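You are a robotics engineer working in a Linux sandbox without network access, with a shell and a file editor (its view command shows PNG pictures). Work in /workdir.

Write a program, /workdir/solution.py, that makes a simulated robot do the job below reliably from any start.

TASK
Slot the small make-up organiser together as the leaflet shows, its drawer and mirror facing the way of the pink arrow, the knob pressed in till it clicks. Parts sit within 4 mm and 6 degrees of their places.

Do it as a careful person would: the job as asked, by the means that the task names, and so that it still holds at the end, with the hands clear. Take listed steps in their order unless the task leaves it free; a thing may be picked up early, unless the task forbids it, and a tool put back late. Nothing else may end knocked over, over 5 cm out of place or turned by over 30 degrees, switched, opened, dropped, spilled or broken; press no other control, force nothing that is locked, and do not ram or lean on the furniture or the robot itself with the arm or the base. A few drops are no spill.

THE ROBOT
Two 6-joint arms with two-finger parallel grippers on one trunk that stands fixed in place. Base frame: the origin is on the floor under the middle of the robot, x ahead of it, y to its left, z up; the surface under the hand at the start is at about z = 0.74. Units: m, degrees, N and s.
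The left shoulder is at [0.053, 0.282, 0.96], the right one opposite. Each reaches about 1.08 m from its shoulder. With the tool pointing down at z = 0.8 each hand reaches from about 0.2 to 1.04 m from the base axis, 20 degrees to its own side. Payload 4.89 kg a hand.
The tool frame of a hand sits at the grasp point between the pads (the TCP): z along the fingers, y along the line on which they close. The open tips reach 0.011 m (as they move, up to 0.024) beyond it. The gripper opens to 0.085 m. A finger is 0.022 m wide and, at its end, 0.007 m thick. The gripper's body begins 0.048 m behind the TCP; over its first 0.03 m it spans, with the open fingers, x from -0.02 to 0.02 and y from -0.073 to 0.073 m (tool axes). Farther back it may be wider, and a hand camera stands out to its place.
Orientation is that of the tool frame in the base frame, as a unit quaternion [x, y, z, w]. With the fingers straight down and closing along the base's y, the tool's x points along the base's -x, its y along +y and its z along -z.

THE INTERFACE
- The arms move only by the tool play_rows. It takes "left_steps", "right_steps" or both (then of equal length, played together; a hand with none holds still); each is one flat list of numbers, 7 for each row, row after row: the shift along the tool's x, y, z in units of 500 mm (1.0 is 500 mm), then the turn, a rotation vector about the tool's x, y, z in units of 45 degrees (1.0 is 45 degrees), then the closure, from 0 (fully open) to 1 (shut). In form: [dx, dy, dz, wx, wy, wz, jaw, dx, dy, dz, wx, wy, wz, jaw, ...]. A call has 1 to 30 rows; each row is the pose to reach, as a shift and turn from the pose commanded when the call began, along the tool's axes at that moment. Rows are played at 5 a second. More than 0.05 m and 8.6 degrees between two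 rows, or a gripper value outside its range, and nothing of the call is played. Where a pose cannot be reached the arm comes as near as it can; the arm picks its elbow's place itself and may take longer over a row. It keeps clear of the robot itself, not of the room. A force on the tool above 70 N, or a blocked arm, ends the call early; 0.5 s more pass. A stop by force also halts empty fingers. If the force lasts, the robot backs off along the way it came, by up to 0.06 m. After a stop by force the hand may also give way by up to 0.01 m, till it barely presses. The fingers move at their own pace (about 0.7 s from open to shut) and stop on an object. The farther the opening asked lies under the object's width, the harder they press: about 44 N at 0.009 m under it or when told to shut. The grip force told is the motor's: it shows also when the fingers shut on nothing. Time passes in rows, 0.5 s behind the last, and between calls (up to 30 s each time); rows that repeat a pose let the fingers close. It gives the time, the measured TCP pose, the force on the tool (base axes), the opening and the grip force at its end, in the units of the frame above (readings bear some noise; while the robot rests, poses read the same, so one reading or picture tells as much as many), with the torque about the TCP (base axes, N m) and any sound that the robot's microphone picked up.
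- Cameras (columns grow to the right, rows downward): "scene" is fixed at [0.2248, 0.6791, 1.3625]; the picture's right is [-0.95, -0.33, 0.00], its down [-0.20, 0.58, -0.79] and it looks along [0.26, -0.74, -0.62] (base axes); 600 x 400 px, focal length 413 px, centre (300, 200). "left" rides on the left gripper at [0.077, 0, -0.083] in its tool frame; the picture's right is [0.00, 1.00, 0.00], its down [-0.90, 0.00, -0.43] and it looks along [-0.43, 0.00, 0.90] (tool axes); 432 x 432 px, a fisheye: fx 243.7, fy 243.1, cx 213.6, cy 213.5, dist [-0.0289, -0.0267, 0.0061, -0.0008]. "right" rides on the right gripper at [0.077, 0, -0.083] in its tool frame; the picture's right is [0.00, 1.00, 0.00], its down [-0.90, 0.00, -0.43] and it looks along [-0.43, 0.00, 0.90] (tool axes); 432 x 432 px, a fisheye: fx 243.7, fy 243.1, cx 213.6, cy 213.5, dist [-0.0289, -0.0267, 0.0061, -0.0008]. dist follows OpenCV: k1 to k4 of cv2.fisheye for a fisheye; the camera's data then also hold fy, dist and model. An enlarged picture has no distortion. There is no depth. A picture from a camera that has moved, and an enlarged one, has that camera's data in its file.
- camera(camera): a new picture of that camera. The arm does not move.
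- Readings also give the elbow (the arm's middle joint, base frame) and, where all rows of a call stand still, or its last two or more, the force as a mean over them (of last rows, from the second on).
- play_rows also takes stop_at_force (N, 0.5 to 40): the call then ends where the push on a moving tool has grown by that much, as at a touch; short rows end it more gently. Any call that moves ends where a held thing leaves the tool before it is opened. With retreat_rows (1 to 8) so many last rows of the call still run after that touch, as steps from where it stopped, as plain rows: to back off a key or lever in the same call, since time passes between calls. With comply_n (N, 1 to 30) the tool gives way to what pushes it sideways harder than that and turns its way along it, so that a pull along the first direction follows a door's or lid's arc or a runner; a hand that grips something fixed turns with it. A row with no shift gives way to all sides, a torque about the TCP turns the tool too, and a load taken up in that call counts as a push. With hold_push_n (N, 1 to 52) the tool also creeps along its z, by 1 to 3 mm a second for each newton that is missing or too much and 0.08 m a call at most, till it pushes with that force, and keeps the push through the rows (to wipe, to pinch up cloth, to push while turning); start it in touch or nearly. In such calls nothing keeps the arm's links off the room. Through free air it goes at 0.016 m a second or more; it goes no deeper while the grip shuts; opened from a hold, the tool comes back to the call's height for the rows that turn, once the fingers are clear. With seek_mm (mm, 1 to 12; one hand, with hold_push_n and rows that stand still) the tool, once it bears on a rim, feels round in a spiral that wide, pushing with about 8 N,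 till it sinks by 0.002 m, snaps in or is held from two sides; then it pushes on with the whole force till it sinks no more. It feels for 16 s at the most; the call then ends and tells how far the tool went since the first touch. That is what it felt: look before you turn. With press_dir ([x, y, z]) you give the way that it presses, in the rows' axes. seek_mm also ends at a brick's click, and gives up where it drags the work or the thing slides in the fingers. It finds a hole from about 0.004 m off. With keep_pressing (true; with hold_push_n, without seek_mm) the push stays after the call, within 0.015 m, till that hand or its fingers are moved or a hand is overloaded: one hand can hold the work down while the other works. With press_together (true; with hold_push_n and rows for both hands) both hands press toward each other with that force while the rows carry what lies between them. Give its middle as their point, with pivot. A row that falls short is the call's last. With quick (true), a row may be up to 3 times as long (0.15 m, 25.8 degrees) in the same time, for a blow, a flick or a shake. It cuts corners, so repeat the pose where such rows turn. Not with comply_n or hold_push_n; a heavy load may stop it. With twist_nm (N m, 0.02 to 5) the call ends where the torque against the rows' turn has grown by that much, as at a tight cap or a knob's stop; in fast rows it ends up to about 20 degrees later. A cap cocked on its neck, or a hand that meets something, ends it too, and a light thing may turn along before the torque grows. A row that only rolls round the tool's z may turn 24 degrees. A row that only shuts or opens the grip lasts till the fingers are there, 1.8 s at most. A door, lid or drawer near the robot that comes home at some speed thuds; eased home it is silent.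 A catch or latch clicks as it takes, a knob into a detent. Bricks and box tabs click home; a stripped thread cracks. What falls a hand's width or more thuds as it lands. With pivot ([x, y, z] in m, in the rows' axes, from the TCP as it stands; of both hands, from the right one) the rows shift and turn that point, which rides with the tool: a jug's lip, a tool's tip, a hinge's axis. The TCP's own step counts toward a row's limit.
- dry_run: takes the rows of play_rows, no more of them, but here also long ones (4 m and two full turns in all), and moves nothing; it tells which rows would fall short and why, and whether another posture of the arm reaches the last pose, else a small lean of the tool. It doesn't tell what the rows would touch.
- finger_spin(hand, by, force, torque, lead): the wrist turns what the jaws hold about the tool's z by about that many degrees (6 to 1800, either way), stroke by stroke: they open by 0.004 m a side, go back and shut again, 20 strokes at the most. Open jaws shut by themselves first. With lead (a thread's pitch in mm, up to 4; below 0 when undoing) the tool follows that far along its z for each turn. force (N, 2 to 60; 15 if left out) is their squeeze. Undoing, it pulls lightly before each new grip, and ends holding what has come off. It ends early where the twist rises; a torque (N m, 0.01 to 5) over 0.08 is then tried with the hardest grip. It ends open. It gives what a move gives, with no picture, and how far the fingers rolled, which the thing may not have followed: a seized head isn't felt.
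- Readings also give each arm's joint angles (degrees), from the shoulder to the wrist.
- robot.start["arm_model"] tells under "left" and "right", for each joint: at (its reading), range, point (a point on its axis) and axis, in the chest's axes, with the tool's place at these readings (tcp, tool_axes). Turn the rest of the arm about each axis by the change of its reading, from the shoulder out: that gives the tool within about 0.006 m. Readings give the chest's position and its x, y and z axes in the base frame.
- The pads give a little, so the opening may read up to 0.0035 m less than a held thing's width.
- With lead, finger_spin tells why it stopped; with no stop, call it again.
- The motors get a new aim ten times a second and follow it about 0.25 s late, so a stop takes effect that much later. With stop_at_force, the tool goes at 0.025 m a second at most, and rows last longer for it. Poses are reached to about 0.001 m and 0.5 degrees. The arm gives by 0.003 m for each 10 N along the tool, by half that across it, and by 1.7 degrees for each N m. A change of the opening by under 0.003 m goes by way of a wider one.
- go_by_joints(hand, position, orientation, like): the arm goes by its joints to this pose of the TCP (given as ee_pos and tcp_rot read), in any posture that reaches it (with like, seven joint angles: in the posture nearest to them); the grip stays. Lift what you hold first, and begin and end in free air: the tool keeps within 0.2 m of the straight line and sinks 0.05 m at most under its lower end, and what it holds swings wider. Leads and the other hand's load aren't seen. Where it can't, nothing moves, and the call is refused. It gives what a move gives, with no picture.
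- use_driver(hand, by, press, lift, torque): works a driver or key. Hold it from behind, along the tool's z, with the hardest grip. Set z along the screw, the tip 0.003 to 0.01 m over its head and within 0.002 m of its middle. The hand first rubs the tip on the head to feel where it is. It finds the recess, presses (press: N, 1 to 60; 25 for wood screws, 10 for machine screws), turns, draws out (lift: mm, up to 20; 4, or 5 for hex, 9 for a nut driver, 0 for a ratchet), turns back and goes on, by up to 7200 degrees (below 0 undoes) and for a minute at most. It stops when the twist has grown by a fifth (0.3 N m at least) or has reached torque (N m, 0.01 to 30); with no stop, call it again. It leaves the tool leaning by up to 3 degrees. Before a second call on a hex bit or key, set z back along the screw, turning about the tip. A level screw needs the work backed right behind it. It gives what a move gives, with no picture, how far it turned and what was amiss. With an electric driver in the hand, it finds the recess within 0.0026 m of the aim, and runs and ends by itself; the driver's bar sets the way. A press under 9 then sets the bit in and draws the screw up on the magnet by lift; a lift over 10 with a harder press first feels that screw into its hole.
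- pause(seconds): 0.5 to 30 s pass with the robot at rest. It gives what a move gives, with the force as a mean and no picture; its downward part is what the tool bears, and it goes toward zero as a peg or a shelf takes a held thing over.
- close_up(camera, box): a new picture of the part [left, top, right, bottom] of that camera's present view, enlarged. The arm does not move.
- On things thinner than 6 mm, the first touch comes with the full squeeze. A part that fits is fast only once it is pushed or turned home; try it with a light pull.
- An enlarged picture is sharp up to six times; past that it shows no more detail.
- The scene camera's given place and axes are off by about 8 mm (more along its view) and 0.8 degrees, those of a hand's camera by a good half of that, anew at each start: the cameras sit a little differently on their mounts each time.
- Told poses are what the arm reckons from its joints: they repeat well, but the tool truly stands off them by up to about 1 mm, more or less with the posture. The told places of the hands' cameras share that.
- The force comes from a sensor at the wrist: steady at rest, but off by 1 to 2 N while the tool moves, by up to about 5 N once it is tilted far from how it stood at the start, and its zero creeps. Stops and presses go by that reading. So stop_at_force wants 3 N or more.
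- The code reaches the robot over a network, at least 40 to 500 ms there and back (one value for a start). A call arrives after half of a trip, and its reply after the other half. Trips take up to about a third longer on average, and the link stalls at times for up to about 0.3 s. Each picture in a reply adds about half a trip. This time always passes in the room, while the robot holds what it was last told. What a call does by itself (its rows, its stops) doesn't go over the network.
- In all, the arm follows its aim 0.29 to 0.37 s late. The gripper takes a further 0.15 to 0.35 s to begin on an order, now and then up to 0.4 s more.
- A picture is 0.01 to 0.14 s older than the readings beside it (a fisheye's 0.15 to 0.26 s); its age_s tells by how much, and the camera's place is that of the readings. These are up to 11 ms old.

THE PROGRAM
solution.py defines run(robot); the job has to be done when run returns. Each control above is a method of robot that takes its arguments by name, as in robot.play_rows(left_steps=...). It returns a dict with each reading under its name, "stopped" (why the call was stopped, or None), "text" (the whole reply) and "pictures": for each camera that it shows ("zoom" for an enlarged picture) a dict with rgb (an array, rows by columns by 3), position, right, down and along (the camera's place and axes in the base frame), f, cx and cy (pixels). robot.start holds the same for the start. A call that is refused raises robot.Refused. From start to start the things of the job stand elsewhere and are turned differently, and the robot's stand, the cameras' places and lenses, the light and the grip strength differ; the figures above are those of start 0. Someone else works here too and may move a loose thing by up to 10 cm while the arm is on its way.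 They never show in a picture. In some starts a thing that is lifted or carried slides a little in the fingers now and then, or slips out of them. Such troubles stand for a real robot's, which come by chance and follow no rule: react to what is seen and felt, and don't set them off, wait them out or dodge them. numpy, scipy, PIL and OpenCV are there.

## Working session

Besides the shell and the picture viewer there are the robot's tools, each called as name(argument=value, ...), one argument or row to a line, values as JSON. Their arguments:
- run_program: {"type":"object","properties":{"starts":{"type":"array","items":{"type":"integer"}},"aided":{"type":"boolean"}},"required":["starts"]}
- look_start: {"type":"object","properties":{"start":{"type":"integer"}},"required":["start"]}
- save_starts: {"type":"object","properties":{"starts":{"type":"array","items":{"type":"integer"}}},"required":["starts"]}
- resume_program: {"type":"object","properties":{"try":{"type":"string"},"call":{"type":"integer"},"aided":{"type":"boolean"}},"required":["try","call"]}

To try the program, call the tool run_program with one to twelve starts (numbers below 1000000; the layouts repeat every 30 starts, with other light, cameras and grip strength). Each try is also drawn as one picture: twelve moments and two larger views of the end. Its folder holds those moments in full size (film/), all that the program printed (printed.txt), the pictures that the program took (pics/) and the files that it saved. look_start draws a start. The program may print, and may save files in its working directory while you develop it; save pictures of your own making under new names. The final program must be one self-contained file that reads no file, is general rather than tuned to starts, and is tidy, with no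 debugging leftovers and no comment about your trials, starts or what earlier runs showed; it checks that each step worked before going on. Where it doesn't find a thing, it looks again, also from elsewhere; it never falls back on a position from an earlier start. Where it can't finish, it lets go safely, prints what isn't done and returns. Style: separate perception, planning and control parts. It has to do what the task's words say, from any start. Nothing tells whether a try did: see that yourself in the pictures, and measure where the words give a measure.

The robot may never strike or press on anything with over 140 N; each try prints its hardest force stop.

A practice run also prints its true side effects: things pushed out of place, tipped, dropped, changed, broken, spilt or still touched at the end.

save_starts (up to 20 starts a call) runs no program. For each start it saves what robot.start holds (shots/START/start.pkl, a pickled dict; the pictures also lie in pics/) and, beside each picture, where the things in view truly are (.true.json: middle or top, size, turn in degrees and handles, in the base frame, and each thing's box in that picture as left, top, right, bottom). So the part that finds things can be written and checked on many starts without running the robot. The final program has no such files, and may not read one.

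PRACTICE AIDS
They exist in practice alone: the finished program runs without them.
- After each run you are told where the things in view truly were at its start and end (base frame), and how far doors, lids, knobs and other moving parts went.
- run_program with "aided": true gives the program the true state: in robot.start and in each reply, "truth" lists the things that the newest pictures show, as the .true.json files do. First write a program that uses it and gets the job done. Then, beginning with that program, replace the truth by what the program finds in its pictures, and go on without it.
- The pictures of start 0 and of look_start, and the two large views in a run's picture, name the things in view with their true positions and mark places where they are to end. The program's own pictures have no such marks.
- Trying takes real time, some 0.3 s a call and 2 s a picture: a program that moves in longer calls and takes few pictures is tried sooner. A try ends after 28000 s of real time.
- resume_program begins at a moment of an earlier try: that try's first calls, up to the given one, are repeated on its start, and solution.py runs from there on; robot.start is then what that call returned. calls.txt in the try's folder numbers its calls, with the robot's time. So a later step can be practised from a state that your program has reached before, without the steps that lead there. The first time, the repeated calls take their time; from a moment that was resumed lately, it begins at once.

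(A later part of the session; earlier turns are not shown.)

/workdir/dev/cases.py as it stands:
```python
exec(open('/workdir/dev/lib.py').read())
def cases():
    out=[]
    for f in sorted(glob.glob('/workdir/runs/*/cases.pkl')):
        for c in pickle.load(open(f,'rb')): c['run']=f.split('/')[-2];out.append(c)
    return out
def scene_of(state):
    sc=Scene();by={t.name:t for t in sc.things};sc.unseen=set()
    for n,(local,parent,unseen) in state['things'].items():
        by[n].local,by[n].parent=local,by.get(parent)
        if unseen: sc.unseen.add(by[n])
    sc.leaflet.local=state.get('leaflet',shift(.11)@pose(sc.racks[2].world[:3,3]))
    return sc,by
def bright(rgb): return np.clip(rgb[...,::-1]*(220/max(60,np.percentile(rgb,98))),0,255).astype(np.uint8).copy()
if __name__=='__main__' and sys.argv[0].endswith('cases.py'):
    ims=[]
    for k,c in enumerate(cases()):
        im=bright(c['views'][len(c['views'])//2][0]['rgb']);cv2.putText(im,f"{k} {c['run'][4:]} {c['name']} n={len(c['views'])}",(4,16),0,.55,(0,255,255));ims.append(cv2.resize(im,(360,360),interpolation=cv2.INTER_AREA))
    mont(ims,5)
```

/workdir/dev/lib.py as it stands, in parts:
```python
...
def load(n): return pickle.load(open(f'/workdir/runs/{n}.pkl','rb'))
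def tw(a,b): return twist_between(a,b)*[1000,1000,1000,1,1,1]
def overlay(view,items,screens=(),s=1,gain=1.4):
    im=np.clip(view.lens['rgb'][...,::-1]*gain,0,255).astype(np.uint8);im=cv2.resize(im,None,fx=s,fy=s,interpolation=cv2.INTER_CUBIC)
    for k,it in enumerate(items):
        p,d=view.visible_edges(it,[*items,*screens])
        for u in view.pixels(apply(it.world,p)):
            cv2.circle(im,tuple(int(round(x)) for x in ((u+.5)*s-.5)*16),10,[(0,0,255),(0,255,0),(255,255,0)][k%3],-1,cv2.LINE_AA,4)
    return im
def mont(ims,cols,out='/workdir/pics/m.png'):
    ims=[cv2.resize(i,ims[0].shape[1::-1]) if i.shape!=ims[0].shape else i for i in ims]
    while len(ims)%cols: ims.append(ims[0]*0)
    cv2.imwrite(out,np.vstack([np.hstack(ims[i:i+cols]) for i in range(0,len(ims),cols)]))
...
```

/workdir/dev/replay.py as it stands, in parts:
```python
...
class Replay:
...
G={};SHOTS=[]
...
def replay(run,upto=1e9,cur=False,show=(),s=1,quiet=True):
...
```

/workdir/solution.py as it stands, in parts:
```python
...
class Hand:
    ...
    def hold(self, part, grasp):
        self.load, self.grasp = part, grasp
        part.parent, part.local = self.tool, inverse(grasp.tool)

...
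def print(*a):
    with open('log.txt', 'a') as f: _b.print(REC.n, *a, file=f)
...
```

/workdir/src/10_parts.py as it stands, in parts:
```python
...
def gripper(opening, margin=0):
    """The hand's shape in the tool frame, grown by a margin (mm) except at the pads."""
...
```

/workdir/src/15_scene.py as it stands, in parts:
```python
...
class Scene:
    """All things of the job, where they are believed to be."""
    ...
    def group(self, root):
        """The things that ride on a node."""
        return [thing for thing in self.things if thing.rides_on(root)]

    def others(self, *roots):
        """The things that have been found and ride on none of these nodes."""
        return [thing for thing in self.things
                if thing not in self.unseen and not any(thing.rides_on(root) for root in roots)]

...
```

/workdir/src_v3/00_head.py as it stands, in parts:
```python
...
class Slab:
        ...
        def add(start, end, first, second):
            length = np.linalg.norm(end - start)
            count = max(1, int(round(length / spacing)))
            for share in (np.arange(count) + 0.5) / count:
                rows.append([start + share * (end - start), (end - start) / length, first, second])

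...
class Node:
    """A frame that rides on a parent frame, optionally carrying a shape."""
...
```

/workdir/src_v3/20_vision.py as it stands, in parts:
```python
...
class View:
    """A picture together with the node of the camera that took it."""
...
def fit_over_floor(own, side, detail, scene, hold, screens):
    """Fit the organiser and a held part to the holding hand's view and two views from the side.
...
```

```bash
cd /workdir && cat src/50_job.py src/60_run.py; cat dev/e7.py dev/drops.py dev/ed.py
```

```text
# =============================================================================
# The job: the leaflet's steps, each one checked and tried again if need be
# =============================================================================

ATTEMPTS = 6
SEATED = 2.5 * MM
KNOB_PUSHES = 16, 22, 28


class Job:
    def __init__(self, robot):
        self.scene = Scene()
        self.rig = Rig(robot, self.scene)
        self.lookout = Lookout(self.rig)

    def over_goal(self, part, height):
        """The tool pose that holds a part at a distance from its goal, along the way in."""
        return way_in(self.scene, part, height, self.rig.holding(part).sign) @ inverse(part.local)

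    # ----- taking and letting go

    def reaches_goal(self, hand, part, grasp, *earlier):
        stops = [*earlier, *[way_in(self.scene, part, height, hand.sign) for height in (part.entry + HOVER / 2, 0)]]
        return self.rig.can_visit(hand, *[stop @ grasp.tool for stop in stops])

    def choose_grasp(self, part):
        """A hand and a grasp with which a part can be taken and set in its place, if there are any."""
        goal = self.scene.floor.world @ part.goal
        for hand in self.rig.nearest_first(part.world):
            self.rig.stand_by(self.rig.other(hand))
            for grasp in ranked_grasps(self.scene, part, part.grasps, [part.world, goal], hand.sign):
                if part is self.scene.knob and not ranked_steadyings(self.scene, goal @ grasp.tool, -hand.sign):
                    continue
                if self.reaches_goal(hand, part, grasp, shift(-3 * MM) @ part.world):
                    return hand, grasp
        return None

    def choose_picking(self, part):
        """A hand and a grasp with which a part can be picked up at all."""
        for sign, grasp in ranked_pickings(self.scene, part)[:40]:
            hand, tool = self.rig.left if sign > 0 else self.rig.right, part.world @ grasp.tool
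            self.rig.stand_by(self.rig.other(hand))
            if self.rig.can_visit(hand, backed_off(tool, STAND_OFF), tool):
                print("picking", hand.side, round(grasp.width * 1e3), fmt(tool @ DOWN), grasp.tool[:3, 2:].T * [[1], [1e3]])  #D
                return hand, grasp
        raise Trouble(f"the {part.name} cannot be got at")

    def take(self, hand, part, grasp):
        self.rig.travel(hand, backed_off(part.world @ grasp.tool, STAND_OFF))
        self.lookout.before_grasp(hand, part)
        tool = part.world @ grasp.tool
        hand.move(backed_off(tool, STAND_OFF - 0.01), opening=grasp.width + PLAY, rest=3)
        if not hand.feel(tool) and gap(hand.tool.world, tool)[0] > 2 * MM:
            self.lookout.lose(part.parent or part)
        self.lookout.confirm(hand, part)
        hand.grip(0)
        print("grip", hand.side, grasp.flaw, hand.opening, hand.force, tw(tool, hand.tool.world))  #D
        if not hand.grips(grasp.width):
            hand.grip(grasp.width + PLAY)
            self.lookout.lose(part.parent or part)
        hand.hold(part, grasp)
        hand.move(backed_off(hand.aim, 0.04), step=0.01, rest=0)

    def let_go(self, hand, parent=None, play=10 * MM):
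        hand.grip(hand.opening + play)
        if hand.load:
            hand.load.attach(parent)
        hand.load = None

    def leave(self, hand):
        hand.move(hand.aim @ shift(z=-0.035), step=0.012, rest=0)
        self.rig.rise(hand)

    def set_down(self, hand, tool=None):
        """Put a hand's load on the table, at a given tool pose or else on a free spot."""
        if tool is None:
            foot = np.r_[hand.load.world[:2, 3], hand.load.points()[:, 2].min()]
            tools = (pose(spot - foot) @ hand.aim for spot in free_spots(self.scene, hand.load))
            tool = next((each for each in tools if self.rig.can_visit(hand, each)), shift(z=TABLE_Z - foot[2]) @ hand.aim)
        self.rig.travel(hand, shift(z=HOVER / 2) @ tool)
        hand.feel(tool, step=2 * MM)
        self.let_go(hand, play=5 * MM)
        hand.move(rest=8)
        self.leave(hand)

    # ----- passing a part from hand to hand

    def choose_handover(self, giver, taker):
        held = giver.grasp._replace(tool=inverse(giver.load.local))
        for grasp, frame in itertools.islice(handovers(self.scene, giver.load, held, giver.sign), 40):
            tool = frame @ grasp.tool
            if self.rig.can_visit(giver, frame @ held.tool) and taker.reaches(tool @ shift(z=-STAND_OFF), tool):
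                return grasp, frame
        raise Trouble(f"the {giver.load.name} cannot be passed on")

    def hand_over(self, giver):
        part, taker = giver.load, self.rig.other(giver)
        self.rig.stand_by(taker)
        grasp, frame = self.choose_handover(giver, taker)
        print("handover", giver.side, round(grasp.width * 1e3), fmt(frame @ inverse(part.local) @ DOWN), fmt(frame @ grasp.tool @ DOWN), grasp.tool[:3, 2:].T * [[1], [1e3]])  #D
        self.rig.travel(giver, frame @ inverse(part.local))
        self.rig.travel(taker, frame @ grasp.tool @ shift(z=-STAND_OFF))
        self.lookout.measure_load(giver)
        if not room_between(giver.grasp._replace(tool=inverse(part.local)), grasp):
            raise Trouble(f"the {part.name} has slid in the fingers")
        tool = part.world @ grasp.tool
        taker.move(tool @ shift(z=0.02 - STAND_OFF), opening=grasp.width + PLAY, rest=3)
        if taker.feel(tool):
            taker.grip(0)
        print("taken", taker.opening, taker.force, tw(tool, taker.tool.world))  #D
        leaver = giver if taker.asked_opening == 0 and taker.grips(grasp.width) else taker
        self.let_go(leaver)
        if leaver is giver:
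            taker.hold(part, grasp)
        leaver.move(leaver.aim @ shift(z=-STAND_OFF), step=0.012, rest=0)
        self.rig.stand_by(leaver)

    def hold_upright(self, part):
        """Pass a part on until a hand has it the way it goes in; gives that hand."""
        for _ in range(ATTEMPTS):
            hand = self.rig.holding(part)
            self.rig.stand_by(self.rig.other(hand))
            if (ranked_placing_grasps(self.scene, part, [hand.grasp], hand.sign)
                    and self.reaches_goal(hand, part, hand.grasp)):
                return hand
            self.hand_over(hand)
        raise Trouble(f"the {part.name} cannot be held upright")

    # ----- the parts that go in from above

    def slot_in(self, part):
        hand = self.hold_upright(part)
        self.rig.cross_over(hand, self.over_goal(part, part.entry + HOVER))
        hand.feel(self.over_goal(part, part.entry + HOVER))
        self.lookout.measure(hand)
        for _ in range(ATTEMPTS):
            height, aligned = self.height(part), self.in_line(part, 2.5)
            start = height + 5 * MM if aligned else max(height, part.entry + HOVER / 2)
            hand.move(shift(z=start - height + 2 * MM) @ hand.aim, self.over_goal(part, start), step=6 * MM)
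            if aligned:
                self.lower(hand, part)
            self.lookout.measure(hand)
            if aligned and self.in_line(part, 4.5) and self.height(part) < SEATED:
                self.let_go(hand, self.scene.floor)
                part.local = part.goal
                return self.leave(hand)
        raise Trouble(f"the {part.name} does not go in")

    def lower(self, hand, part):
        """Feel a part down its way in. A panel is rubbed off the rims that catch it; a wide part steps aside."""
        axes, aside = self.scene.floor.world[:3, :3], np.zeros(3)
        for tries_left in (3, 2, 1, 0):
            heights = np.arange(self.height(part), -7 * MM, -3 * MM)
            hand.feel(*[pose(aside) @ self.over_goal(part, each) for each in heights])
            print("down", tw(self.scene.floor.world @ part.goal, part.world), "as was asked" in hand.heard, hand.force)  #D
            if self.height(part) < SEATED or not tries_left:
                return
            if part in (self.scene.drawer, self.scene.cover):
                aside -= axes @ np.clip(2 * hand.lift_off() @ axes, -1, 1) * MM
            else:
                hand.rub()
                print("rubbed", tw(self.scene.floor.world @ part.goal, part.world))  #D

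    def height(self, part):
        """How high a held part is over its goal."""
        return max(0.0, part.world[2, 3] - (self.scene.floor.world @ part.goal)[2, 3])

    def in_line(self, part, tolerance):
        """Whether a held part is on its way in, within so many millimetres and degrees."""
        distance, angle = gap(self.over_goal(part, self.height(part)) @ part.local, part.world)
        return max(distance / MM, angle) < tolerance

    # ----- the knob

    def choose_tipping(self):
        """A hand, a grasp and a last tool pose that lay the knob on its side in the open."""
        scene = self.scene
        for hand in self.rig.nearest_first(scene.knob.world):
            self.rig.stand_by(self.rig.other(hand))
            grasps = (grasp for grasp in ranked_tipping_grasps(scene, hand.sign)
                      if self.rig.can_visit(hand, shift(-3 * MM) @ scene.knob.world @ grasp.tool))
            for grasp, spot in itertools.product(itertools.islice(grasps, 1), free_spots(scene, scene.knob)):
                for tool in ranked_layings(scene, grasp, spot, hand.sign):
                    if self.rig.can_visit(hand, tool, retaking(scene, tool @ inverse(grasp.tool))):
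                        return hand, grasp, tool
        raise Trouble("the knob cannot be got at")

    def lay_knob_down(self):
        """See to it that the knob lies on its side; gives the hand and the grasp that can then take it."""
        knob = self.scene.knob
        holder = self.rig.holding(knob)
        if holder:
            self.set_down(holder)
        for _ in range(ATTEMPTS):
            self.lookout.find_knob()
            lying = abs(knob.world[2, 2]) < 0.25 and knob.world[2, 3] < TABLE_Z + 12 * MM
            choice = lying and self.choose_grasp(knob)
            if choice:
                return choice
            hand, grasp, tool = self.choose_tipping()
            print("lay", hand.side, fmt(knob.world @ grasp.tool @ DOWN), "->", fmt(tool @ DOWN), fmt(tool @ inverse(grasp.tool)))  #D
            self.take(hand, knob, grasp)
            self.set_down(hand, tool)
        raise Trouble("the knob does not stay on its side")

    def steady(self, hand, pressing):
        """Hold the organiser by its back."""
        back = self.scene.back
        grasps = ranked_steadyings(self.scene, pressing, hand.sign)
        grasp = next((each for each in grasps if self.rig.can_visit(hand, back.world @ each.tool)), None)
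        if grasp is None:
            raise Trouble("the back is out of reach")
        self.rig.travel(hand, shift(z=0.07) @ back.world @ grasp.tool)
        self.lookout.track(hand, self.scene.floor)
        hand.move(shift(z=0.06) @ back.world @ grasp.tool, opening=grasp.width + PLAY, rest=3)
        if not hand.feel(back.world @ grasp.tool):
            self.lookout.lose(self.scene.floor)
        hand.grip(0)
        print("steady", grasp.flaw, hand.opening, hand.force, arms_apart(hand.aim, pressing, hand.sign))  #D
        if not hand.grips(grasp.width):
            self.lookout.lose(self.scene.floor)

    def press_in(self, knob):
        hand = self.rig.holding(knob)
        other, start = self.rig.other(hand), knob.entry + HOVER / 2
        self.rig.stand_by(other)
        self.rig.cross_over(hand, self.over_goal(knob, start))
        self.lookout.measure(hand)
        self.steady(other, self.over_goal(knob, 0))
        self.rig.travel(hand, self.over_goal(knob, start))
        for force in KNOB_PUSHES:
            self.lookout.measure_hole(hand)
            hand.move(self.over_goal(knob, knob.entry + MM), step=4 * MM)
            if hand.press(-knob.world[:3, 2], force):
                break
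            hand.move(pose(knob.world[:3, 2] * start) @ hand.aim, step=4 * MM)
        else:
            raise Trouble("the knob does not click")
        for each in (hand, other):
            self.let_go(each, self.scene.floor)
        self.scene.drawer.local, knob.local = DRAWER_SHUT, DRAWER_SHUT @ KNOB_SEAT
        for each in (other, hand):
            self.leave(each)

    # ----- the order of things

    def locate(self, part):
        """Search for the floor and for a part, if sight of them has been lost."""
        scene, root = self.scene, part.parent or part
        if scene.floor in scene.unseen:
            self.lookout.find(scene.floor, sorted(self.rig.hands, key=lambda hand: hand.load is part))
        if root not in scene.unseen or part is scene.knob:
            return
        if part.fallen is None:
            return self.lookout.find(root, self.rig.nearest_first(root.world))
        self.lookout.find_fallen(part)
        if np.less(gap(part.world, scene.floor.world @ part.goal), (2 * MM, 1.5)).all():
            part.parent, part.local = scene.floor, part.goal

    def add(self, part):
        is_knob = part is self.scene.knob
        self.locate(part)
        if part.parent is self.scene.floor:
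            return
        if not self.rig.holding(part):
            choice = self.lay_knob_down() if is_knob else part.world[2, 2] > 0.99 and self.choose_grasp(part)
            hand, grasp = choice or self.choose_picking(part)
            self.take(hand, part, grasp)
        (self.press_in if is_knob else self.slot_in)(part)

    def back_off(self):
        """Free the hands that carry nothing, and lift both clear."""
        for hand in self.rig.hands:
            if hand.load:
                with contextlib.suppress(Trouble):
                    hand.grip(0)
            if hand.has_dropped():
                self.scene.mark_fallen(hand.load)
                hand.load = None
            if not hand.load and hand.asked_opening == 0:
                self.let_go(hand)
        for hand in sorted(self.rig.hands, key=lambda each: -each.aim[2, 3]):
            self.rig.rise(hand)

    def attempt(self, step, *arguments):
        """Carry out a step, starting it afresh after any trouble."""
        for tries_left in reversed(range(ATTEMPTS)):
            try:
                return step(*arguments)
            except Trouble as trouble:
                if not tries_left:
                    raise
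                print(f"Trying again: {trouble}.")
            with contextlib.suppress(Trouble):
                self.back_off()

    def assemble(self):
        self.attempt(self.lookout.survey)
        checkpoint(self, "survey")  #D
        self.attempt(self.lay_knob_down)
        for part in self.scene.parts:
            checkpoint(self, "next: " + part.name)  #D
            self.attempt(self.add, part)

    def withdraw(self):
        """Set down whatever is still held, and take both hands away from the work."""
        with contextlib.suppress(Trouble):
            self.back_off()
        for hand in sorted(self.rig.hands, key=lambda each: each.load is not None):
            with contextlib.suppress(Trouble):
                if hand.load:
                    self.set_down(hand)
                self.rig.stand_by(hand)


def run(robot):
    job = Job(robot)
    try:
        job.assemble()
    except (Trouble, robot.Refused) as trouble:
        print(f"Giving up: {trouble}.")
    finally:
        job.withdraw()
    missing = [part.name for part in job.scene.parts if part.parent is not job.scene.floor]
    print(f"Not done: {', '.join(missing)}." if missing else "The organiser is assembled.")
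def main(robot, job):
    sc,L,R=job.scene,job.lookout,job.rig
    try:
        if not RESUME: job.assemble()
        for part in sc.parts:
            if part.parent is sc.floor: continue
            checkpoint(job,'next: '+part.name);job.attempt(job.add,part)
    except Trouble as t: print('Gave up:',t)
    job.withdraw();checkpoint(job,'end')
    for h in R.hands: h.close_up(sc.corners(sc.floor))
_slot,_press,_todo=Job.slot_in,Job.press_in,{}
def maybe_drop(job,part):
    sc,R=job.scene,job.rig
    if not _todo:
        rng=np.random.default_rng(int(sc.racks[0].world[0,3]*1e6)+SEED);_todo.update(drops=list(rng.choice(POOL,NDROPS,replace=False)),rng=rng);print('drops',_todo['drops'])
    k=sc.parts.index(part)
    if k in _todo['drops']:
        _todo['drops'].remove(k);hand=R.holding(part)
        up,over=R.crossing(hand,job.over_goal(part,part.entry+HOVER))
        path=row_poses(up,over,hand.sign,.02);hand.move(up,path[int(_todo['rng'].uniform(0,1)*len(path))],rest=0)
        hand.grip(hand.opening+.01);print('== DROPPED',part.name);hand.grip(0)
def slot_in(job,part): maybe_drop(job,part);return _slot(job,part)
def press_in(job,part): maybe_drop(job,part);return _press(job,part)
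Job.slot_in,Job.press_in=slot_in,press_in
SEED=0;NDROPS=3;POOL=list(range(13))
_slot,_press,_todo=Job.slot_in,Job.press_in,{}
def maybe_drop(job,part):
    sc,R=job.scene,job.rig
    if not _todo:
        rng=np.random.default_rng(int(sc.racks[0].world[0,3]*1e6)+SEED);_todo.update(drops=list(rng.choice(POOL,NDROPS,replace=False)),rng=rng);print('drops',_todo['drops'])
    k=sc.parts.index(part)
    if k in _todo['drops']:
        _todo['drops'].remove(k);hand=R.holding(part)
        up,over=R.crossing(hand,job.over_goal(part,part.entry+HOVER))
        path=row_poses(up,over,hand.sign,.02);hand.move(up,path[int(_todo['rng'].uniform(0,1)*len(path))],rest=0)
        hand.grip(hand.opening+.01);print('== DROPPED',part.name);hand.grip(0)
def slot_in(job,part): maybe_drop(job,part);return _slot(job,part)
def press_in(job,part): maybe_drop(job,part);return _press(job,part)
Job.slot_in,Job.press_in=slot_in,press_in
def sub(f,a,b):
    f='/workdir/src/'+f+'.py';s=open(f).read(); assert s.count(a)==1,(f,s.count(a),a); open(f,'w').write(s.replace(a,b))
def cut(f,a,b,new):
    """replace from the start of a up to (not including) b; b=None: to the end"""
    f='/workdir/src/'+f+'.py';s=open(f).read(); assert s.count(a)==1,(f,s.count(a),a); i=s.index(a); j=len(s) if b is None else s.index(b,i+1); open(f,'w').write(s[:i]+new+s[j:])
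```

```bash
cd /workdir && cat dev/replay.py dev/lib.py dev/wrap.py build.py dev/ev.sh; grep -n "" runs/022_start17/log.txt | sed -n 150,260p | cut -c1-220
```

```text
"""replay.py RUN [cur] : re-run a recorded try offline; keeps all Fits in FITS (use exec from other scripts)"""
import pickle,sys,cv2,numpy as np,os
def records(run):
    f=open(f'/workdir/runs/{run}/rec.pkl','rb');out=[]
    while True:
        try: out.append(pickle.load(f))
        except Exception: return out
PICS={}
def index(run):
    import glob
    for f in glob.glob(f'/workdir/runs/{run}/pics/*.png'): PICS[int(cv2.imread(f).sum())]=f
def unpack(r):
    r=dict(r)
    if r.get('pictures'): r['pictures']={k:{**p,'rgb':cv2.imread(PICS[p['rgb']])[...,::-1].copy() if p['rgb'] in PICS else print('no pic') or np.zeros((432,432,3),np.uint8)} for k,p in r['pictures'].items()}
    return r
class Stop(BaseException): pass
class Replay:
    replay=1
    class Refused(Exception): pass
    def __init__(s,run,upto): index(run);s.run=run;s.recs=records(run);s.start=unpack(s.recs[0][2]);s.i=0;s.upto=upto
    def __getattr__(s,name):
        def call(**kw):
            s.i+=1
            if s.i>=len(s.recs) or G['REC'].n>s.upto: raise Stop
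            n,k,r=s.recs[s.i]
            if n!=name: print('DIVERGED at',G['REC'].n,n,name);raise Stop
            if 'refused' in r: raise s.Refused(r['refused'])
            return unpack(r)
        return call
G={};SHOTS=[]
def overlay(view,items,screens=(),s=1,gain=None):
    rgb=view.lens['rgb'];gain=gain or 220/max(60,np.percentile(rgb,98))
    im=np.clip(rgb[...,::-1]*gain,0,255).astype(np.uint8);im=cv2.resize(im,None,fx=s,fy=s,interpolation=cv2.INTER_CUBIC)
    for k,it in enumerate(items):
        p,d=view.visible_edges(it,[*items,*screens])
        for u in view.pixels(G['apply'](it.world,p)):
            cv2.circle(im,tuple(int(round(x)) for x in ((u+.5)*s-.5)*16),8,[(0,0,255),(0,255,0),(255,255,0)][k%3],-1,cv2.LINE_AA,4)
    return im
def mont(ims,cols,out='/workdir/pics/m.png'):
    ims=[cv2.resize(i,ims[0].shape[1::-1]) if i.shape!=ims[0].shape else i for i in ims]
    while len(ims)%cols: ims.append(ims[0]*0)
    cv2.imwrite(out,np.vstack([np.hstack(ims[i:i+cols]) for i in range(0,len(ims),cols)]))
def replay(run,upto=1e9,cur=False,show=(),s=1,quiet=True):
    exec(open('/workdir/solution.py' if cur else f'/workdir/runs/{run}/solution.py').read(),G)
    G['print']=lambda *a,**k:print(G['REC'].n,*a,**k) if not quiet or G['REC'].n in show else None
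    F=G['Fit'];init=F.__init__;shots={}
    def hook(self,*a,**k):
        init(self,*a,**k);n=G['REC'].n
        if n in show:
            its=self.items if "only" in sys.argv else [i for i in dict.fromkeys(self.screens) if "hand" not in i.name and "rack" not in i.name]
            shots[n]=[overlay(v,its,self.screens,s) for v in self.views] if n not in shots or "first" not in sys.argv else shots[n]
            for im in shots[n]: cv2.putText(im,f'{run} {n}',(4,14),0,.45,(0,255,255))
    F.__init__=hook
    try: G['run'](Replay(run,upto))
    except Stop: pass
    return [im for n in shots for im in shots[n]]
if __name__=='__main__':
    a=[x for x in sys.argv[1:] if ':' in x];ims=[];s=2 if 'big' in sys.argv else 1
    for x in a:
        run,show=x.split(':');show=[int(k) for k in show.split(',')]
        ims+=replay(run,max(show),'cur' in sys.argv,show,s,'loud' not in sys.argv)
    if ims: mont(ims,min(len(ims),4//s))
import glob,pickle,sys,time,json
exec(''.join(open(f).read() for f in sorted(glob.glob('/workdir/src/*.py'))))
np.set_printoptions(precision=2,suppress=True,linewidth=200)
def load(n): return pickle.load(open(f'/workdir/runs/{n}.pkl','rb'))
def tw(a,b): return twist_between(a,b)*[1000,1000,1000,1,1,1]
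def overlay(view,items,screens=(),s=1,gain=1.4):
    im=np.clip(view.lens['rgb'][...,::-1]*gain,0,255).astype(np.uint8);im=cv2.resize(im,None,fx=s,fy=s,interpolation=cv2.INTER_CUBIC)
    for k,it in enumerate(items):
        p,d=view.visible_edges(it,[*items,*screens])
        for u in view.pixels(apply(it.world,p)):
            cv2.circle(im,tuple(int(round(x)) for x in ((u+.5)*s-.5)*16),10,[(0,0,255),(0,255,0),(255,255,0)][k%3],-1,cv2.LINE_AA,4)
    return im
def mont(ims,cols,out='/workdir/pics/m.png'):
    ims=[cv2.resize(i,ims[0].shape[1::-1]) if i.shape!=ims[0].shape else i for i in ims]
    while len(ims)%cols: ims.append(ims[0]*0)
    cv2.imwrite(out,np.vstack([np.hstack(ims[i:i+cols]) for i in range(0,len(ims),cols)]))
def fmt(p): return f"[{p[0,3]*1000:.1f} {p[1,3]*1000:.1f} {p[2,3]*1000:.1f} yaw {heading(p):.1f} tilt {np.degrees(np.arccos(np.clip(p[2,2],-1,1))):.1f}]"
def recs(run):
    f=open(f'/workdir/runs/{run}/rec.pkl','rb');out=[]
    while True:
        try: out.append(pickle.load(f))
        except Exception: return out
def callpic(run,n):
    R=recs(run);k=sum(len(r.get('pictures') or ()) for _,_,r in R[1:n+1])
    return cv2.imread([f for f in sorted(glob.glob(f'/workdir/runs/{run}/pics/*.png')) if '/000_' not in f][k-1])[...,::-1]


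# ---------------- development wrapper ----------------
import pickle as _pickle, os as _os, traceback as _tb, time as _time
np.set_printoptions(precision=2, suppress=True, linewidth=220)
def tw(a, b): return twist_between(a, b) * [1000, 1000, 1000, 1, 1, 1]
def fmt(p): return f"[{p[0,3]*1000:.1f} {p[1,3]*1000:.1f} {p[2,3]*1000:.1f} yaw {heading(p):.1f} tilt {np.degrees(np.arccos(np.clip(p[2,2],-1,1))):.1f}]"
import builtins as _b
def print(*a):
    with open('log.txt', 'a') as f: _b.print(REC.n, *a, file=f)
def _pack(r):
    r = dict(r)
    if r.get('pictures'): r['pictures'] = {k: {**p, 'rgb': int(p['rgb'].sum())} for k, p in r['pictures'].items()}
    return r
class _Rec:
    def __init__(s, robot):
        s._r = robot; s.start = robot.start; s.Refused = robot.Refused; s.n = 0; s.t = robot.start.get('t', 0)
        s._dump('start', {}, robot.start)
    def _dump(s, name, kw, r):
        if not getattr(s._r, 'replay', 0) == 1:
            with open('rec.pkl', 'ab') as f: _pickle.dump((name, kw, _pack(r)), f)
    def __getattr__(s, name):
        def call(**kw):
            s.n += 1
            try: r = getattr(s._r, name)(**kw)
            except s.Refused as e:
                s._dump(name, kw, {'refused': str(e)}); print('  REFUSED', name, e); raise
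            s._dump(name, kw, r); s.t = r.get('t', s.t)
            for l in r['text'].splitlines():
                if name != 'dry_run' and any(w in l for w in ('sound', 'heard', 'reach', 'left the', 'slid', 'slip', 'blocked')) or l.startswith('stopped') and 'as was asked' not in l: print(f'  ! t={s.t}', l[:300])
            return r
        return call
def _state(job):
    return dict(leaflet=job.scene.leaflet.local, things={t.name: (t.local, t.parent and t.parent.name, t in job.scene.unseen) for t in job.scene.things}, fallen={p.name: p.fallen for p in job.scene.parts}, grasps={h.side: h.grasp and tuple(h.grasp) for h in job.rig.hands},
                hands={h.side: (h.aim, h.mount, h.asked_opening, h.grey, {k: v for k, v in h.lens.items() if k != 'rgb'}) for h in job.rig.hands})
def checkpoint(job, label=''):
    print(f'== checkpoint call {REC.n} t={REC.t} {label}')
    if not getattr(REC._r, 'replay', 0) == 1: _pickle.dump(_state(job), open(f'state{REC.n}.pkl', 'wb'))
def restore(robot):
    if 'left_ee_pos' not in robot.start: robot.start = robot.pause(seconds=0.5)
    n, st = min([(n, _pickle.loads(b)) for n, b in RESUME], key=lambda c: sum(np.linalg.norm(v[0][:3, 3] - robot.start[k + '_ee_pos']) for k, v in c[1]['hands'].items())); REC.n += n
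    robot.start = dict(robot.start, pictures={k: dict(v[4], rgb=np.zeros((432, 432, 3), np.uint8)) for k, v in st['hands'].items()})
    job = Job(robot); by = {t.name: t for t in job.scene.things + [h.tool for h in job.rig.hands]}
    job.scene.unseen = set(); job.lookout.depth_doubt = 0
    for n, (local, parent, unseen) in st['things'].items():
        by[n].local, by[n].parent = local, by.get(parent)
        if unseen: job.scene.unseen.add(by[n])
    job.scene.leaflet.local = st.get('leaflet', shift(.08) @ pose(job.scene.racks[2].world[:3, 3]))
    for h in job.rig.hands: h.aim, h.mount, h.asked_opening, h.grey, _ = st['hands'][h.side]
    for h in job.rig.hands: h.load = next((p for p in job.scene.parts if p.parent is h.tool), None)
    for h in job.rig.hands:
        g = st.get('grasps', {}).get(h.side); h.grasp = g and Grasp(*g)
    for n in st.get('fallen', []): by[n].fallen = st['fallen'][n] if isinstance(st['fallen'], dict) else by[n].world
    return job
_ff = fit_fallen
def fit_fallen(views, grey, scene, part, spot):
    c = dict(name=part.name, state=dict(leaflet=scene.leaflet.local, things={t.name: (t.local, t.parent and t.parent.name, t in scene.unseen) for t in scene.things}), views=[(v.lens, v.camera.world) for v in views], spot=spot, grey=grey, fallen=part.fallen)
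    if getattr(REC._r, 'replay', 0) == 1 and _os.path.exists(f'/workdir/runs/{REC._r.run}/fall_{REC.n}.pkl'):
        part.local, r = _pickle.load(open(f'/workdir/runs/{REC._r.run}/fall_{REC.n}.pkl', 'rb'))['found']; return r
    r = _ff(views, grey, scene, part, spot); c['found'] = part.local, r
    _pickle.dump(c, open(f'fall_{REC.n}.pkl', 'wb')); return r
def run(robot):
    global REC
    REC = _Rec(robot); t0 = _time.time()
    try: main(REC, restore(REC) if RESUME else Job(REC))
    except Exception: print(_tb.format_exc())
    print(f'== end call {REC.n} t={REC.t} real {_time.time()-t0:.0f} cpu {_time.process_time():.0f}')
#!/usr/bin/env python3
"""build.py final | build.py dev MAIN.py [RUN:CALL ...]"""
import sys,glob,re
src=''.join(open(f).read() for f in sorted(glob.glob('/workdir/src/*.py')))
if sys.argv[1]=='final':
    out=''.join(l for l in src.splitlines(True) if not l.rstrip().endswith('#D'))
else:
    res=None
    if len(sys.argv)>3: res=[(int(a.split(':')[1]),open('/workdir/runs/%s/state%s.pkl'%tuple(a.split(':')),'rb').read()) for a in sys.argv[3:]]
    out=src+open('/workdir/dev/wrap.py').read()+f'RESUME={res!r}\n'+open(sys.argv[2]).read()
compile(out,'solution.py','exec')
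open('/workdir/solution.py','w').write(out);print(len(out.splitlines()),'lines')
#!/bin/bash
# ev.sh RUNPREFIX : notable events
for d in /workdir/runs/$1*; do echo "# $(basename $d)"; grep -E '^[0-9]+ (  !|Trying|== end|== DROP|Traceback|  REFUSED|Not done|Gave)|^[<A-Za-z].*(Error|Trouble)' $d/log.txt | cut -c1-${2:-170}; done
```

```bash
cd /workdir && sed -n 40,140p runs/022_start17/log.txt | cut -c1-200
```

```text
103    fits [0.73, 0.69] [0.73, 0.75] [ 0.36 -0.2 ]
103 measure floor [0.12 0.7  0.27 0.13] part [-0.99  0.07  0.42  0.08  0.44 -0.  ] miss [-0.2  -0.08  0.46 -0.05  0.04 -0.29]
106 == checkpoint call 106 t=221.9 next: second tall wall
109 track wide rack 0.85 [ 0.29 -0.07 -0.02]
109 in rack 0.71 0.81
112 between 0.81 0.75 245
113 grip left 0.0 0.0048 [-0.1 -0.3  0.6] [-0.19  0.13 -0.39 -0.01  0.24 -0.14]
120    fits [0.73, 0.71] [0.72, 0.87] [-0.15  0.05]
120 measure floor [ 0.36 -0.22 -0.11  0.03] part [-0.06 -0.09  0.48  0.06 -0.32 -0.01] miss [ 0.44 -0.34 34.25 -0.06 -0.31  0.12]
122 down [-0.6  -0.1   1.25  0.    0.27  0.  ] True [-0.3  0.3  1. ]
125    fits [0.78, 0.7] [0.74, 0.8] [-0.31 -0.14]
125 measure floor [ 0.   -0.29  0.4   0.07] part [ 0.27  0.03 -0.44  0.02  0.03 -0.02] miss [ 0.01 -0.08  0.42  0.03  0.29 -0.08]
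128 == checkpoint call 128 t=269.3 next: first low side
132 track wide rack 0.79 [0.37 0.6  0.12]
132 in rack 0.74 0.82
135 between 0.83 0.79 175
136 grip left 1.2 0.0048 [-0.3 -0.1  0.1] [-0.31  0.69 -0.37  0.2  -0.02  0.11]
143    fits [0.68, 0.73] [0.94, 0.83] [-0.04 -0.27]
143 measure floor [-0.66  0.06  0.31 -0.02] part [-6.97  0.17 -2.93  0.05  7.48  0.09] miss [-6.37 -0.62 30.39 -0.18  7.36  0.08]
147    fits [0.85, 0.71] [1.0, 0.86] [ 0.36 -0.26]
147 measure floor [-0.02 -0.6   0.11 -0.03] part [-0.23 -0.23  0.15  0.02  0.07 -0.05] miss [ 0.78  0.44 31.16  0.23 -0.11  0.04]
149 down [ 0.34 -0.05  0.02  0.22  0.01  0.04] True [-0.6 -0.9  0.5]
152    fits [0.88, 0.72] [0.98, 0.84] [ 0.17 -0.06]
152 measure floor [ 0.04 -0.09 -0.04  0.01] part [-0.5  -0.02  0.22  0.01  0.25  0.04] miss [-0.1  -0.03  0.24  0.25  0.27  0.07]
155 == checkpoint call 155 t=324.5 next: second low side
159 track wide rack 0.76 [-0.63 -0.32 -0.08]
159 in rack 0.67 0.82
162 between 0.88 0.82 174
163 grip left 1.2 0.0048 [0.8 0.1 0.4] [-0.11  0.17  0.71 -0.02 -0.1   0.1 ]
170    fits [0.55, 0.72] [0.89, 0.88] [-0.26 -0.13]
170 measure floor [0.51 0.77 0.14 0.13] part [-0.43  0.07  1.61  0.12  0.15  0.05] miss [-0.52  0.78 34.55 -0.04  0.25  0.07]
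172 down [ 0.47 -0.08 -0.21 -0.03  0.14  0.07] True [ 0.4 -0.3  0.6]
175    fits [0.57, 0.72] [0.85, 0.83] [-0.09  0.13]
175 measure floor [ 0.18  0.36 -0.28 -0.09] part [-0.42 -0.06  0.19  0.02  0.17  0.04] miss [-0.48  0.04  0.26 -0.01  0.32  0.2 ]
178 == checkpoint call 178 t=375.9 next: first divider
183 track narrow rack 0.81 [ 0.13 -0.78  0.18]
183 in rack 0.99 0.86
186 between 0.83 0.74 190
187 grip right 0.0 0.0048 [-1.  -0.6  0. ] [ 0.52  0.06  0.21  0.04 -0.07  0.11]
190   ! t=404.5 heard: thud
190 == DROPPED first divider
191 Trying again: the first divider has slipped out of the fingers.
210 knocked floor [ 0.23  0.55 -0.06]
210 knocked knob [-0.   -0.22  0.  ]
210 knocked wide rack [0.18 1.3  0.14]
210 knocked long rack [-1.99  0.12  0.1 ]
210 fallen [201, 212] True 0.82 0.8 [421.8 75.7 751.4 yaw -99.9 tilt 3.0]
214 between 0.5 0.75 17
217 between 0.67 0.72 14
218 grip left 0.0 0.0048 [-0.1 -0.4  0.1] [ 0.51  0.14 -0.02 -0.02 -0.03 -0.2 ]
225    fits [0.47, 0.62] [1.0, 0.68] [-0.25 -0.08]
225 measure floor [-0.51 -0.74 -0.86  0.16] part [ 0.26 -0.19 -1.2  -0.1   0.31  0.14] miss [  0.91   0.8  110.62  -0.42   0.47   0.08]
225 Trying again: the floor is not where it was.
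233 search right floor 0.47 0.43 [756.7 242.3 750.6 yaw 45.1 tilt 0.0] [0.88, 0.83, 0.59, 0.81]
235 search left floor 0.47 0.59 [408.9 1.9 750.6 yaw -99.6 tilt 0.0] [1.19, 1.01, 0.94, 0.9]
243    fits [0.37, 0.62] [0.84, 0.65] [-0.72 -0.17]
243 measure floor [ 0.62 -0.31 -0.88 -0.23] part [ 1.95  0.01 -7.89 -0.02 -0.96  0.05] miss [  1.07  -0.02 103.78  -0.13  -0.83   0.22]
243 Trying again: the floor is not where it was.
251 search right floor 0.51 0.46 [410.7 3.1 750.6 yaw 80.3 tilt 0.0] [1.03, 0.85, 0.88, 0.89]
253 search left floor 0.4 0.59 [409.0 1.0 750.6 yaw -99.6 tilt 0.0] [1.1, 0.95, 0.88, 0.88]
261    fits [0.48, 0.6] [1.0, 0.69] [-0.41 -0.11]
261 measure floor [-0.91  0.02 -0.99  0.05] part [-0.15  0.03  0.41 -0.    0.03  0.1 ] miss [  0.64  -0.14 112.82  -0.08  -0.04   0.2 ]
261 Trying again: the floor is not where it was.
269 search right floor 0.48 0.39 [744.1 230.1 750.6 yaw 44.4 tilt 0.0] [0.9, 0.85, 0.82, 0.81]
271 search left floor 0.34 0.39 [763.1 -77.5 750.6 yaw 143.7 tilt 0.0] [0.86, 0.81, 0.84, 0.87]
275 search right floor 0.47 0.42 [410.6 3.4 750.6 yaw 80.3 tilt 0.0] [0.72, 0.66, 1.0, 0.72]
279 search left floor 0.64 0.63 [409.5 1.3 750.6 yaw -99.7 tilt 0.0] [1.33, 1.13, 0.98, 0.95]
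287    fits [0.41, 0.51] [1.0, 0.79] [-0.13 -0.11]
287 measure floor [-0.67 -0.32 -0.68  0.18] part [-0.35  0.07  1.62  0.04 -0.1   0.01] miss [  0.98   1.16 113.2   -0.02  -0.41  -0.02]
287 Trying again: the floor is not where it was.
295 search right floor 0.49 0.35 [729.1 221.6 750.6 yaw 45.5 tilt 0.0] [0.87, 0.84, 0.57, 0.84]
299 search left floor 0.48 0.61 [408.8 0.6 750.6 yaw -99.7 tilt 0.0] [1.04, 1.21, 0.85, 0.83]
307    fits [0.44, 0.62] [0.84, 0.73] [-1.12 -0.19]
307 measure floor [-0.65 -0.14 -0.69 -0.04] part [ 0.78 -0.02 -1.24 -0.04 -0.21  0.01] miss [  1.47   0.48 110.17  -0.13  -0.2   -0.12]
307 Gave up: the floor is not where it was
320 == checkpoint call 320 t=692.3 end
322 == end call 322 t=692.3 real 1176 cpu 178
```

```bash
cd /workdir && cat dev/f4.py dev/fc.py; cat > dev/mcases.py <<'E'
"""mcases.py RUN... : dump the inputs of every fit_over_floor of a recorded run to mc/RUN_call.pkl"""
import sys,os
a=sys.argv[1:];sys.argv=sys.argv[:1];__name__='x'
exec(open('/workdir/dev/replay.py').read())
os.makedirs('/workdir/mc',exist_ok=True)
for run in a:
    G.clear();exec(open(f'/workdir/runs/{run}/solution.py').read(),G);G['print']=lambda *a,**k:None
    old=G['fit_over_floor']
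    def hook(own,side,detail,scene,hold,screens,old=old,run=run):
        hands=[s for s in screens if 'hand' in s.name and s.name!='handle']
        c=dict(things={t.name:(t.local,t.parent and (t.parent.name or 'hold'),t in scene.unseen) for t in scene.things},hold=(hold.local,hold.parent.name),
               hands={h.name:(h.local,(h.shape.slabs[0].high[0]*-2)) for h in hands},views=[(v.lens,v.camera.world) for v in (own,side,detail)])
        c['old']=old(own,side,detail,scene,hold,screens);c['floor']=scene.floor.local;c['held']=hold.local
        pickle.dump(c,open(f'/workdir/mc/{run}_{G["REC"].n}.pkl','wb'));return c['old']
    G['fit_over_floor']=hook
    try: G['run'](Replay(run,1e9))
    except Stop: pass
    print(run,G['REC'].n)
E
export OMP_NUM_THREADS=1; (timeout 560 python3 dev/mcases.py 022_start17 022_start18 > /tmp/a.txt 2>&1 &  timeout 560 python3 dev/mcases.py 022_start19 > /tmp/b.txt 2>&1; wait); cat /tmp/a.txt /tmp/b.txt; ls mc | wc -l
```

```text
import sys;args=sys.argv[1:];sys.argv=['x']
exec(open('/workdir/dev/fc.py').read())
for key in args:
    c,sc,part,views=case(key);part.fallen=c.get('fallen',shift(z=.006)@part.local);t=time.time();print(key,end=' ')
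    for thing in sc.others():
        if thing.parent is None and np.linalg.norm(thing.world[:2,3]-c['spot'][:2])<.2:
            b=thing.local;a=fit_on_table(views[len(views)//2],sc.group(thing),thing,sc.others(),15);print(thing.name[:6],round(a,2),tw(b,thing.local)[[0,1,5]].round(1),end=';')
            if a<.55: thing.local=b
    print()
    r=fit_fallen(views,c['grey'],sc,part,c['spot']);print('   ',r,'%.0fs'%(time.time()-t),flush=True)
"""fc.py RUN:CALL... : overlay of the found pose on the views of a fit_fallen case"""
exec(open('/workdir/dev/cases.py').read())
def case(key):
    run,n=key.split(':');c=pickle.load(open(f'/workdir/runs/{run}/fall_{n}.pkl','rb'));sc,by=scene_of(c['state'])
    return c,sc,by[c['name']],[View(l,Node(w)) for l,w in c['views']]
def draw(v,sc,part,known=True):
    im=bright(v.lens['rgb']);items=sc.group(part);scr=sc.others(part)
    for it in (scr if known else [])+items:
        p,d=v.visible_edges(it,[*items,*scr])
        for u in v.pixels(apply(it.world,p)): cv2.circle(im,tuple(int(round(x)) for x in u*16),10,(0,0,255) if it in items else (0,255,0),-1,cv2.LINE_AA,4)
    return im
if sys.argv[0].endswith('fc.py'):
    ims=[]
    for key in sys.argv[1:]:
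        c,sc,part,views=case(key);part.local=c['found'][0]
        ims+=[draw(views[k],sc,part) for k in (0,1,2,4) if k<len(views)]
    mont(ims,4)
022_start17 322
022_start18 498
022_start19 529
45
```

```bash
cd /workdir && export OMP_NUM_THREADS=1; (nohup python3 dev/mcases.py 022_start14 022_start16 022_start21 022_start23 022_start24 019_start1 019_start8 019_start10 019_start13 > /tmp/a.txt 2>&1 &) ; cat > dev/m1.py <<'E'
"""m1.py GLOB... : run the present fit_over_floor on dumped cases"""
exec(open('/workdir/dev/lib.py').read())
import builtins
def mcase(f):
    c=pickle.load(open(f,'rb'));sc=Scene();by={t.name:t for t in sc.things}
    for n,(l,o) in c['hands'].items(): by[n]=Node(l,None,gripper(round(o,3)),name=n)
    by['hold']=Node(c['hold'][0],by[c['hold'][1]]);sc.unseen=set()
    for n,(l,p,u) in c['things'].items():
        by[n].local,by[n].parent=l,by.get(p)
        if u: sc.unseen.add(by[n])
    views=[View(l,Node(w)) for l,w in c['views']];views[2].camera=views[1].camera
    return c,sc,by,views,sc.others()+[by[n] for n in c['hands']]
if sys.argv[0].endswith('m1.py'):
    ims=[]
    for g in sys.argv[1:]:
        for f in sorted(glob.glob(f'/workdir/mc/{g}.pkl'),key=lambda f:(f.rsplit('_',1)[0],int(f.rsplit('_',1)[1][:-4]))):
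            c,sc,by,views,scr=mcase(f);print=lambda *a:builtins.print(*a[1:2],end=' ');t=time.time()
            a=fit_over_floor(*views,sc,by['hold'],scr);print=builtins.print
            print(f[12:-4],sc.group(by['hold'])[-1].name,'old %.2f new %.2f'%(c['old'],a),tw(c['floor'],sc.floor.local)[[0,1,2,5]],[round(tw(w.goal,w.local)[3],1) for w in sc.walls if w.parent is sc.floor],'%.0fs'%(time.time()-t),flush=True)
            if len(ims)<8: ims+=[overlay(v,sc.group(sc.floor),scr) for v in views[:2]]
    mont(ims,4)
E
python3 dev/m1.py 022_start17_170 022_start17_225 022_start17_243 022_start17_287
```

```text
[0.55, 0.72] 022_start17_170 second low side old 0.64 new 0.64 [0. 0. 0. 0.] [np.float64(0.0), np.float64(0.0), np.float64(0.0)] 1s
[0.47, 0.62] 022_start17_225 first divider old 0.55 new 0.55 [0. 0. 0. 0.] [np.float64(0.0), np.float64(0.0), np.float64(0.0), np.float64(0.0)] 1s
[0.37, 0.62] 022_start17_243 first divider old 0.50 new 0.50 [0. 0. 0. 0.] [np.float64(0.0), np.float64(0.0), np.float64(0.0), np.float64(0.0)] 1s
[0.41, 0.51] 022_start17_287 first divider old 0.46 new 0.46 [0. 0. 0. 0.] [np.float64(0.0), np.float64(0.0), np.float64(0.0), np.float64(0.0)] 1s
```

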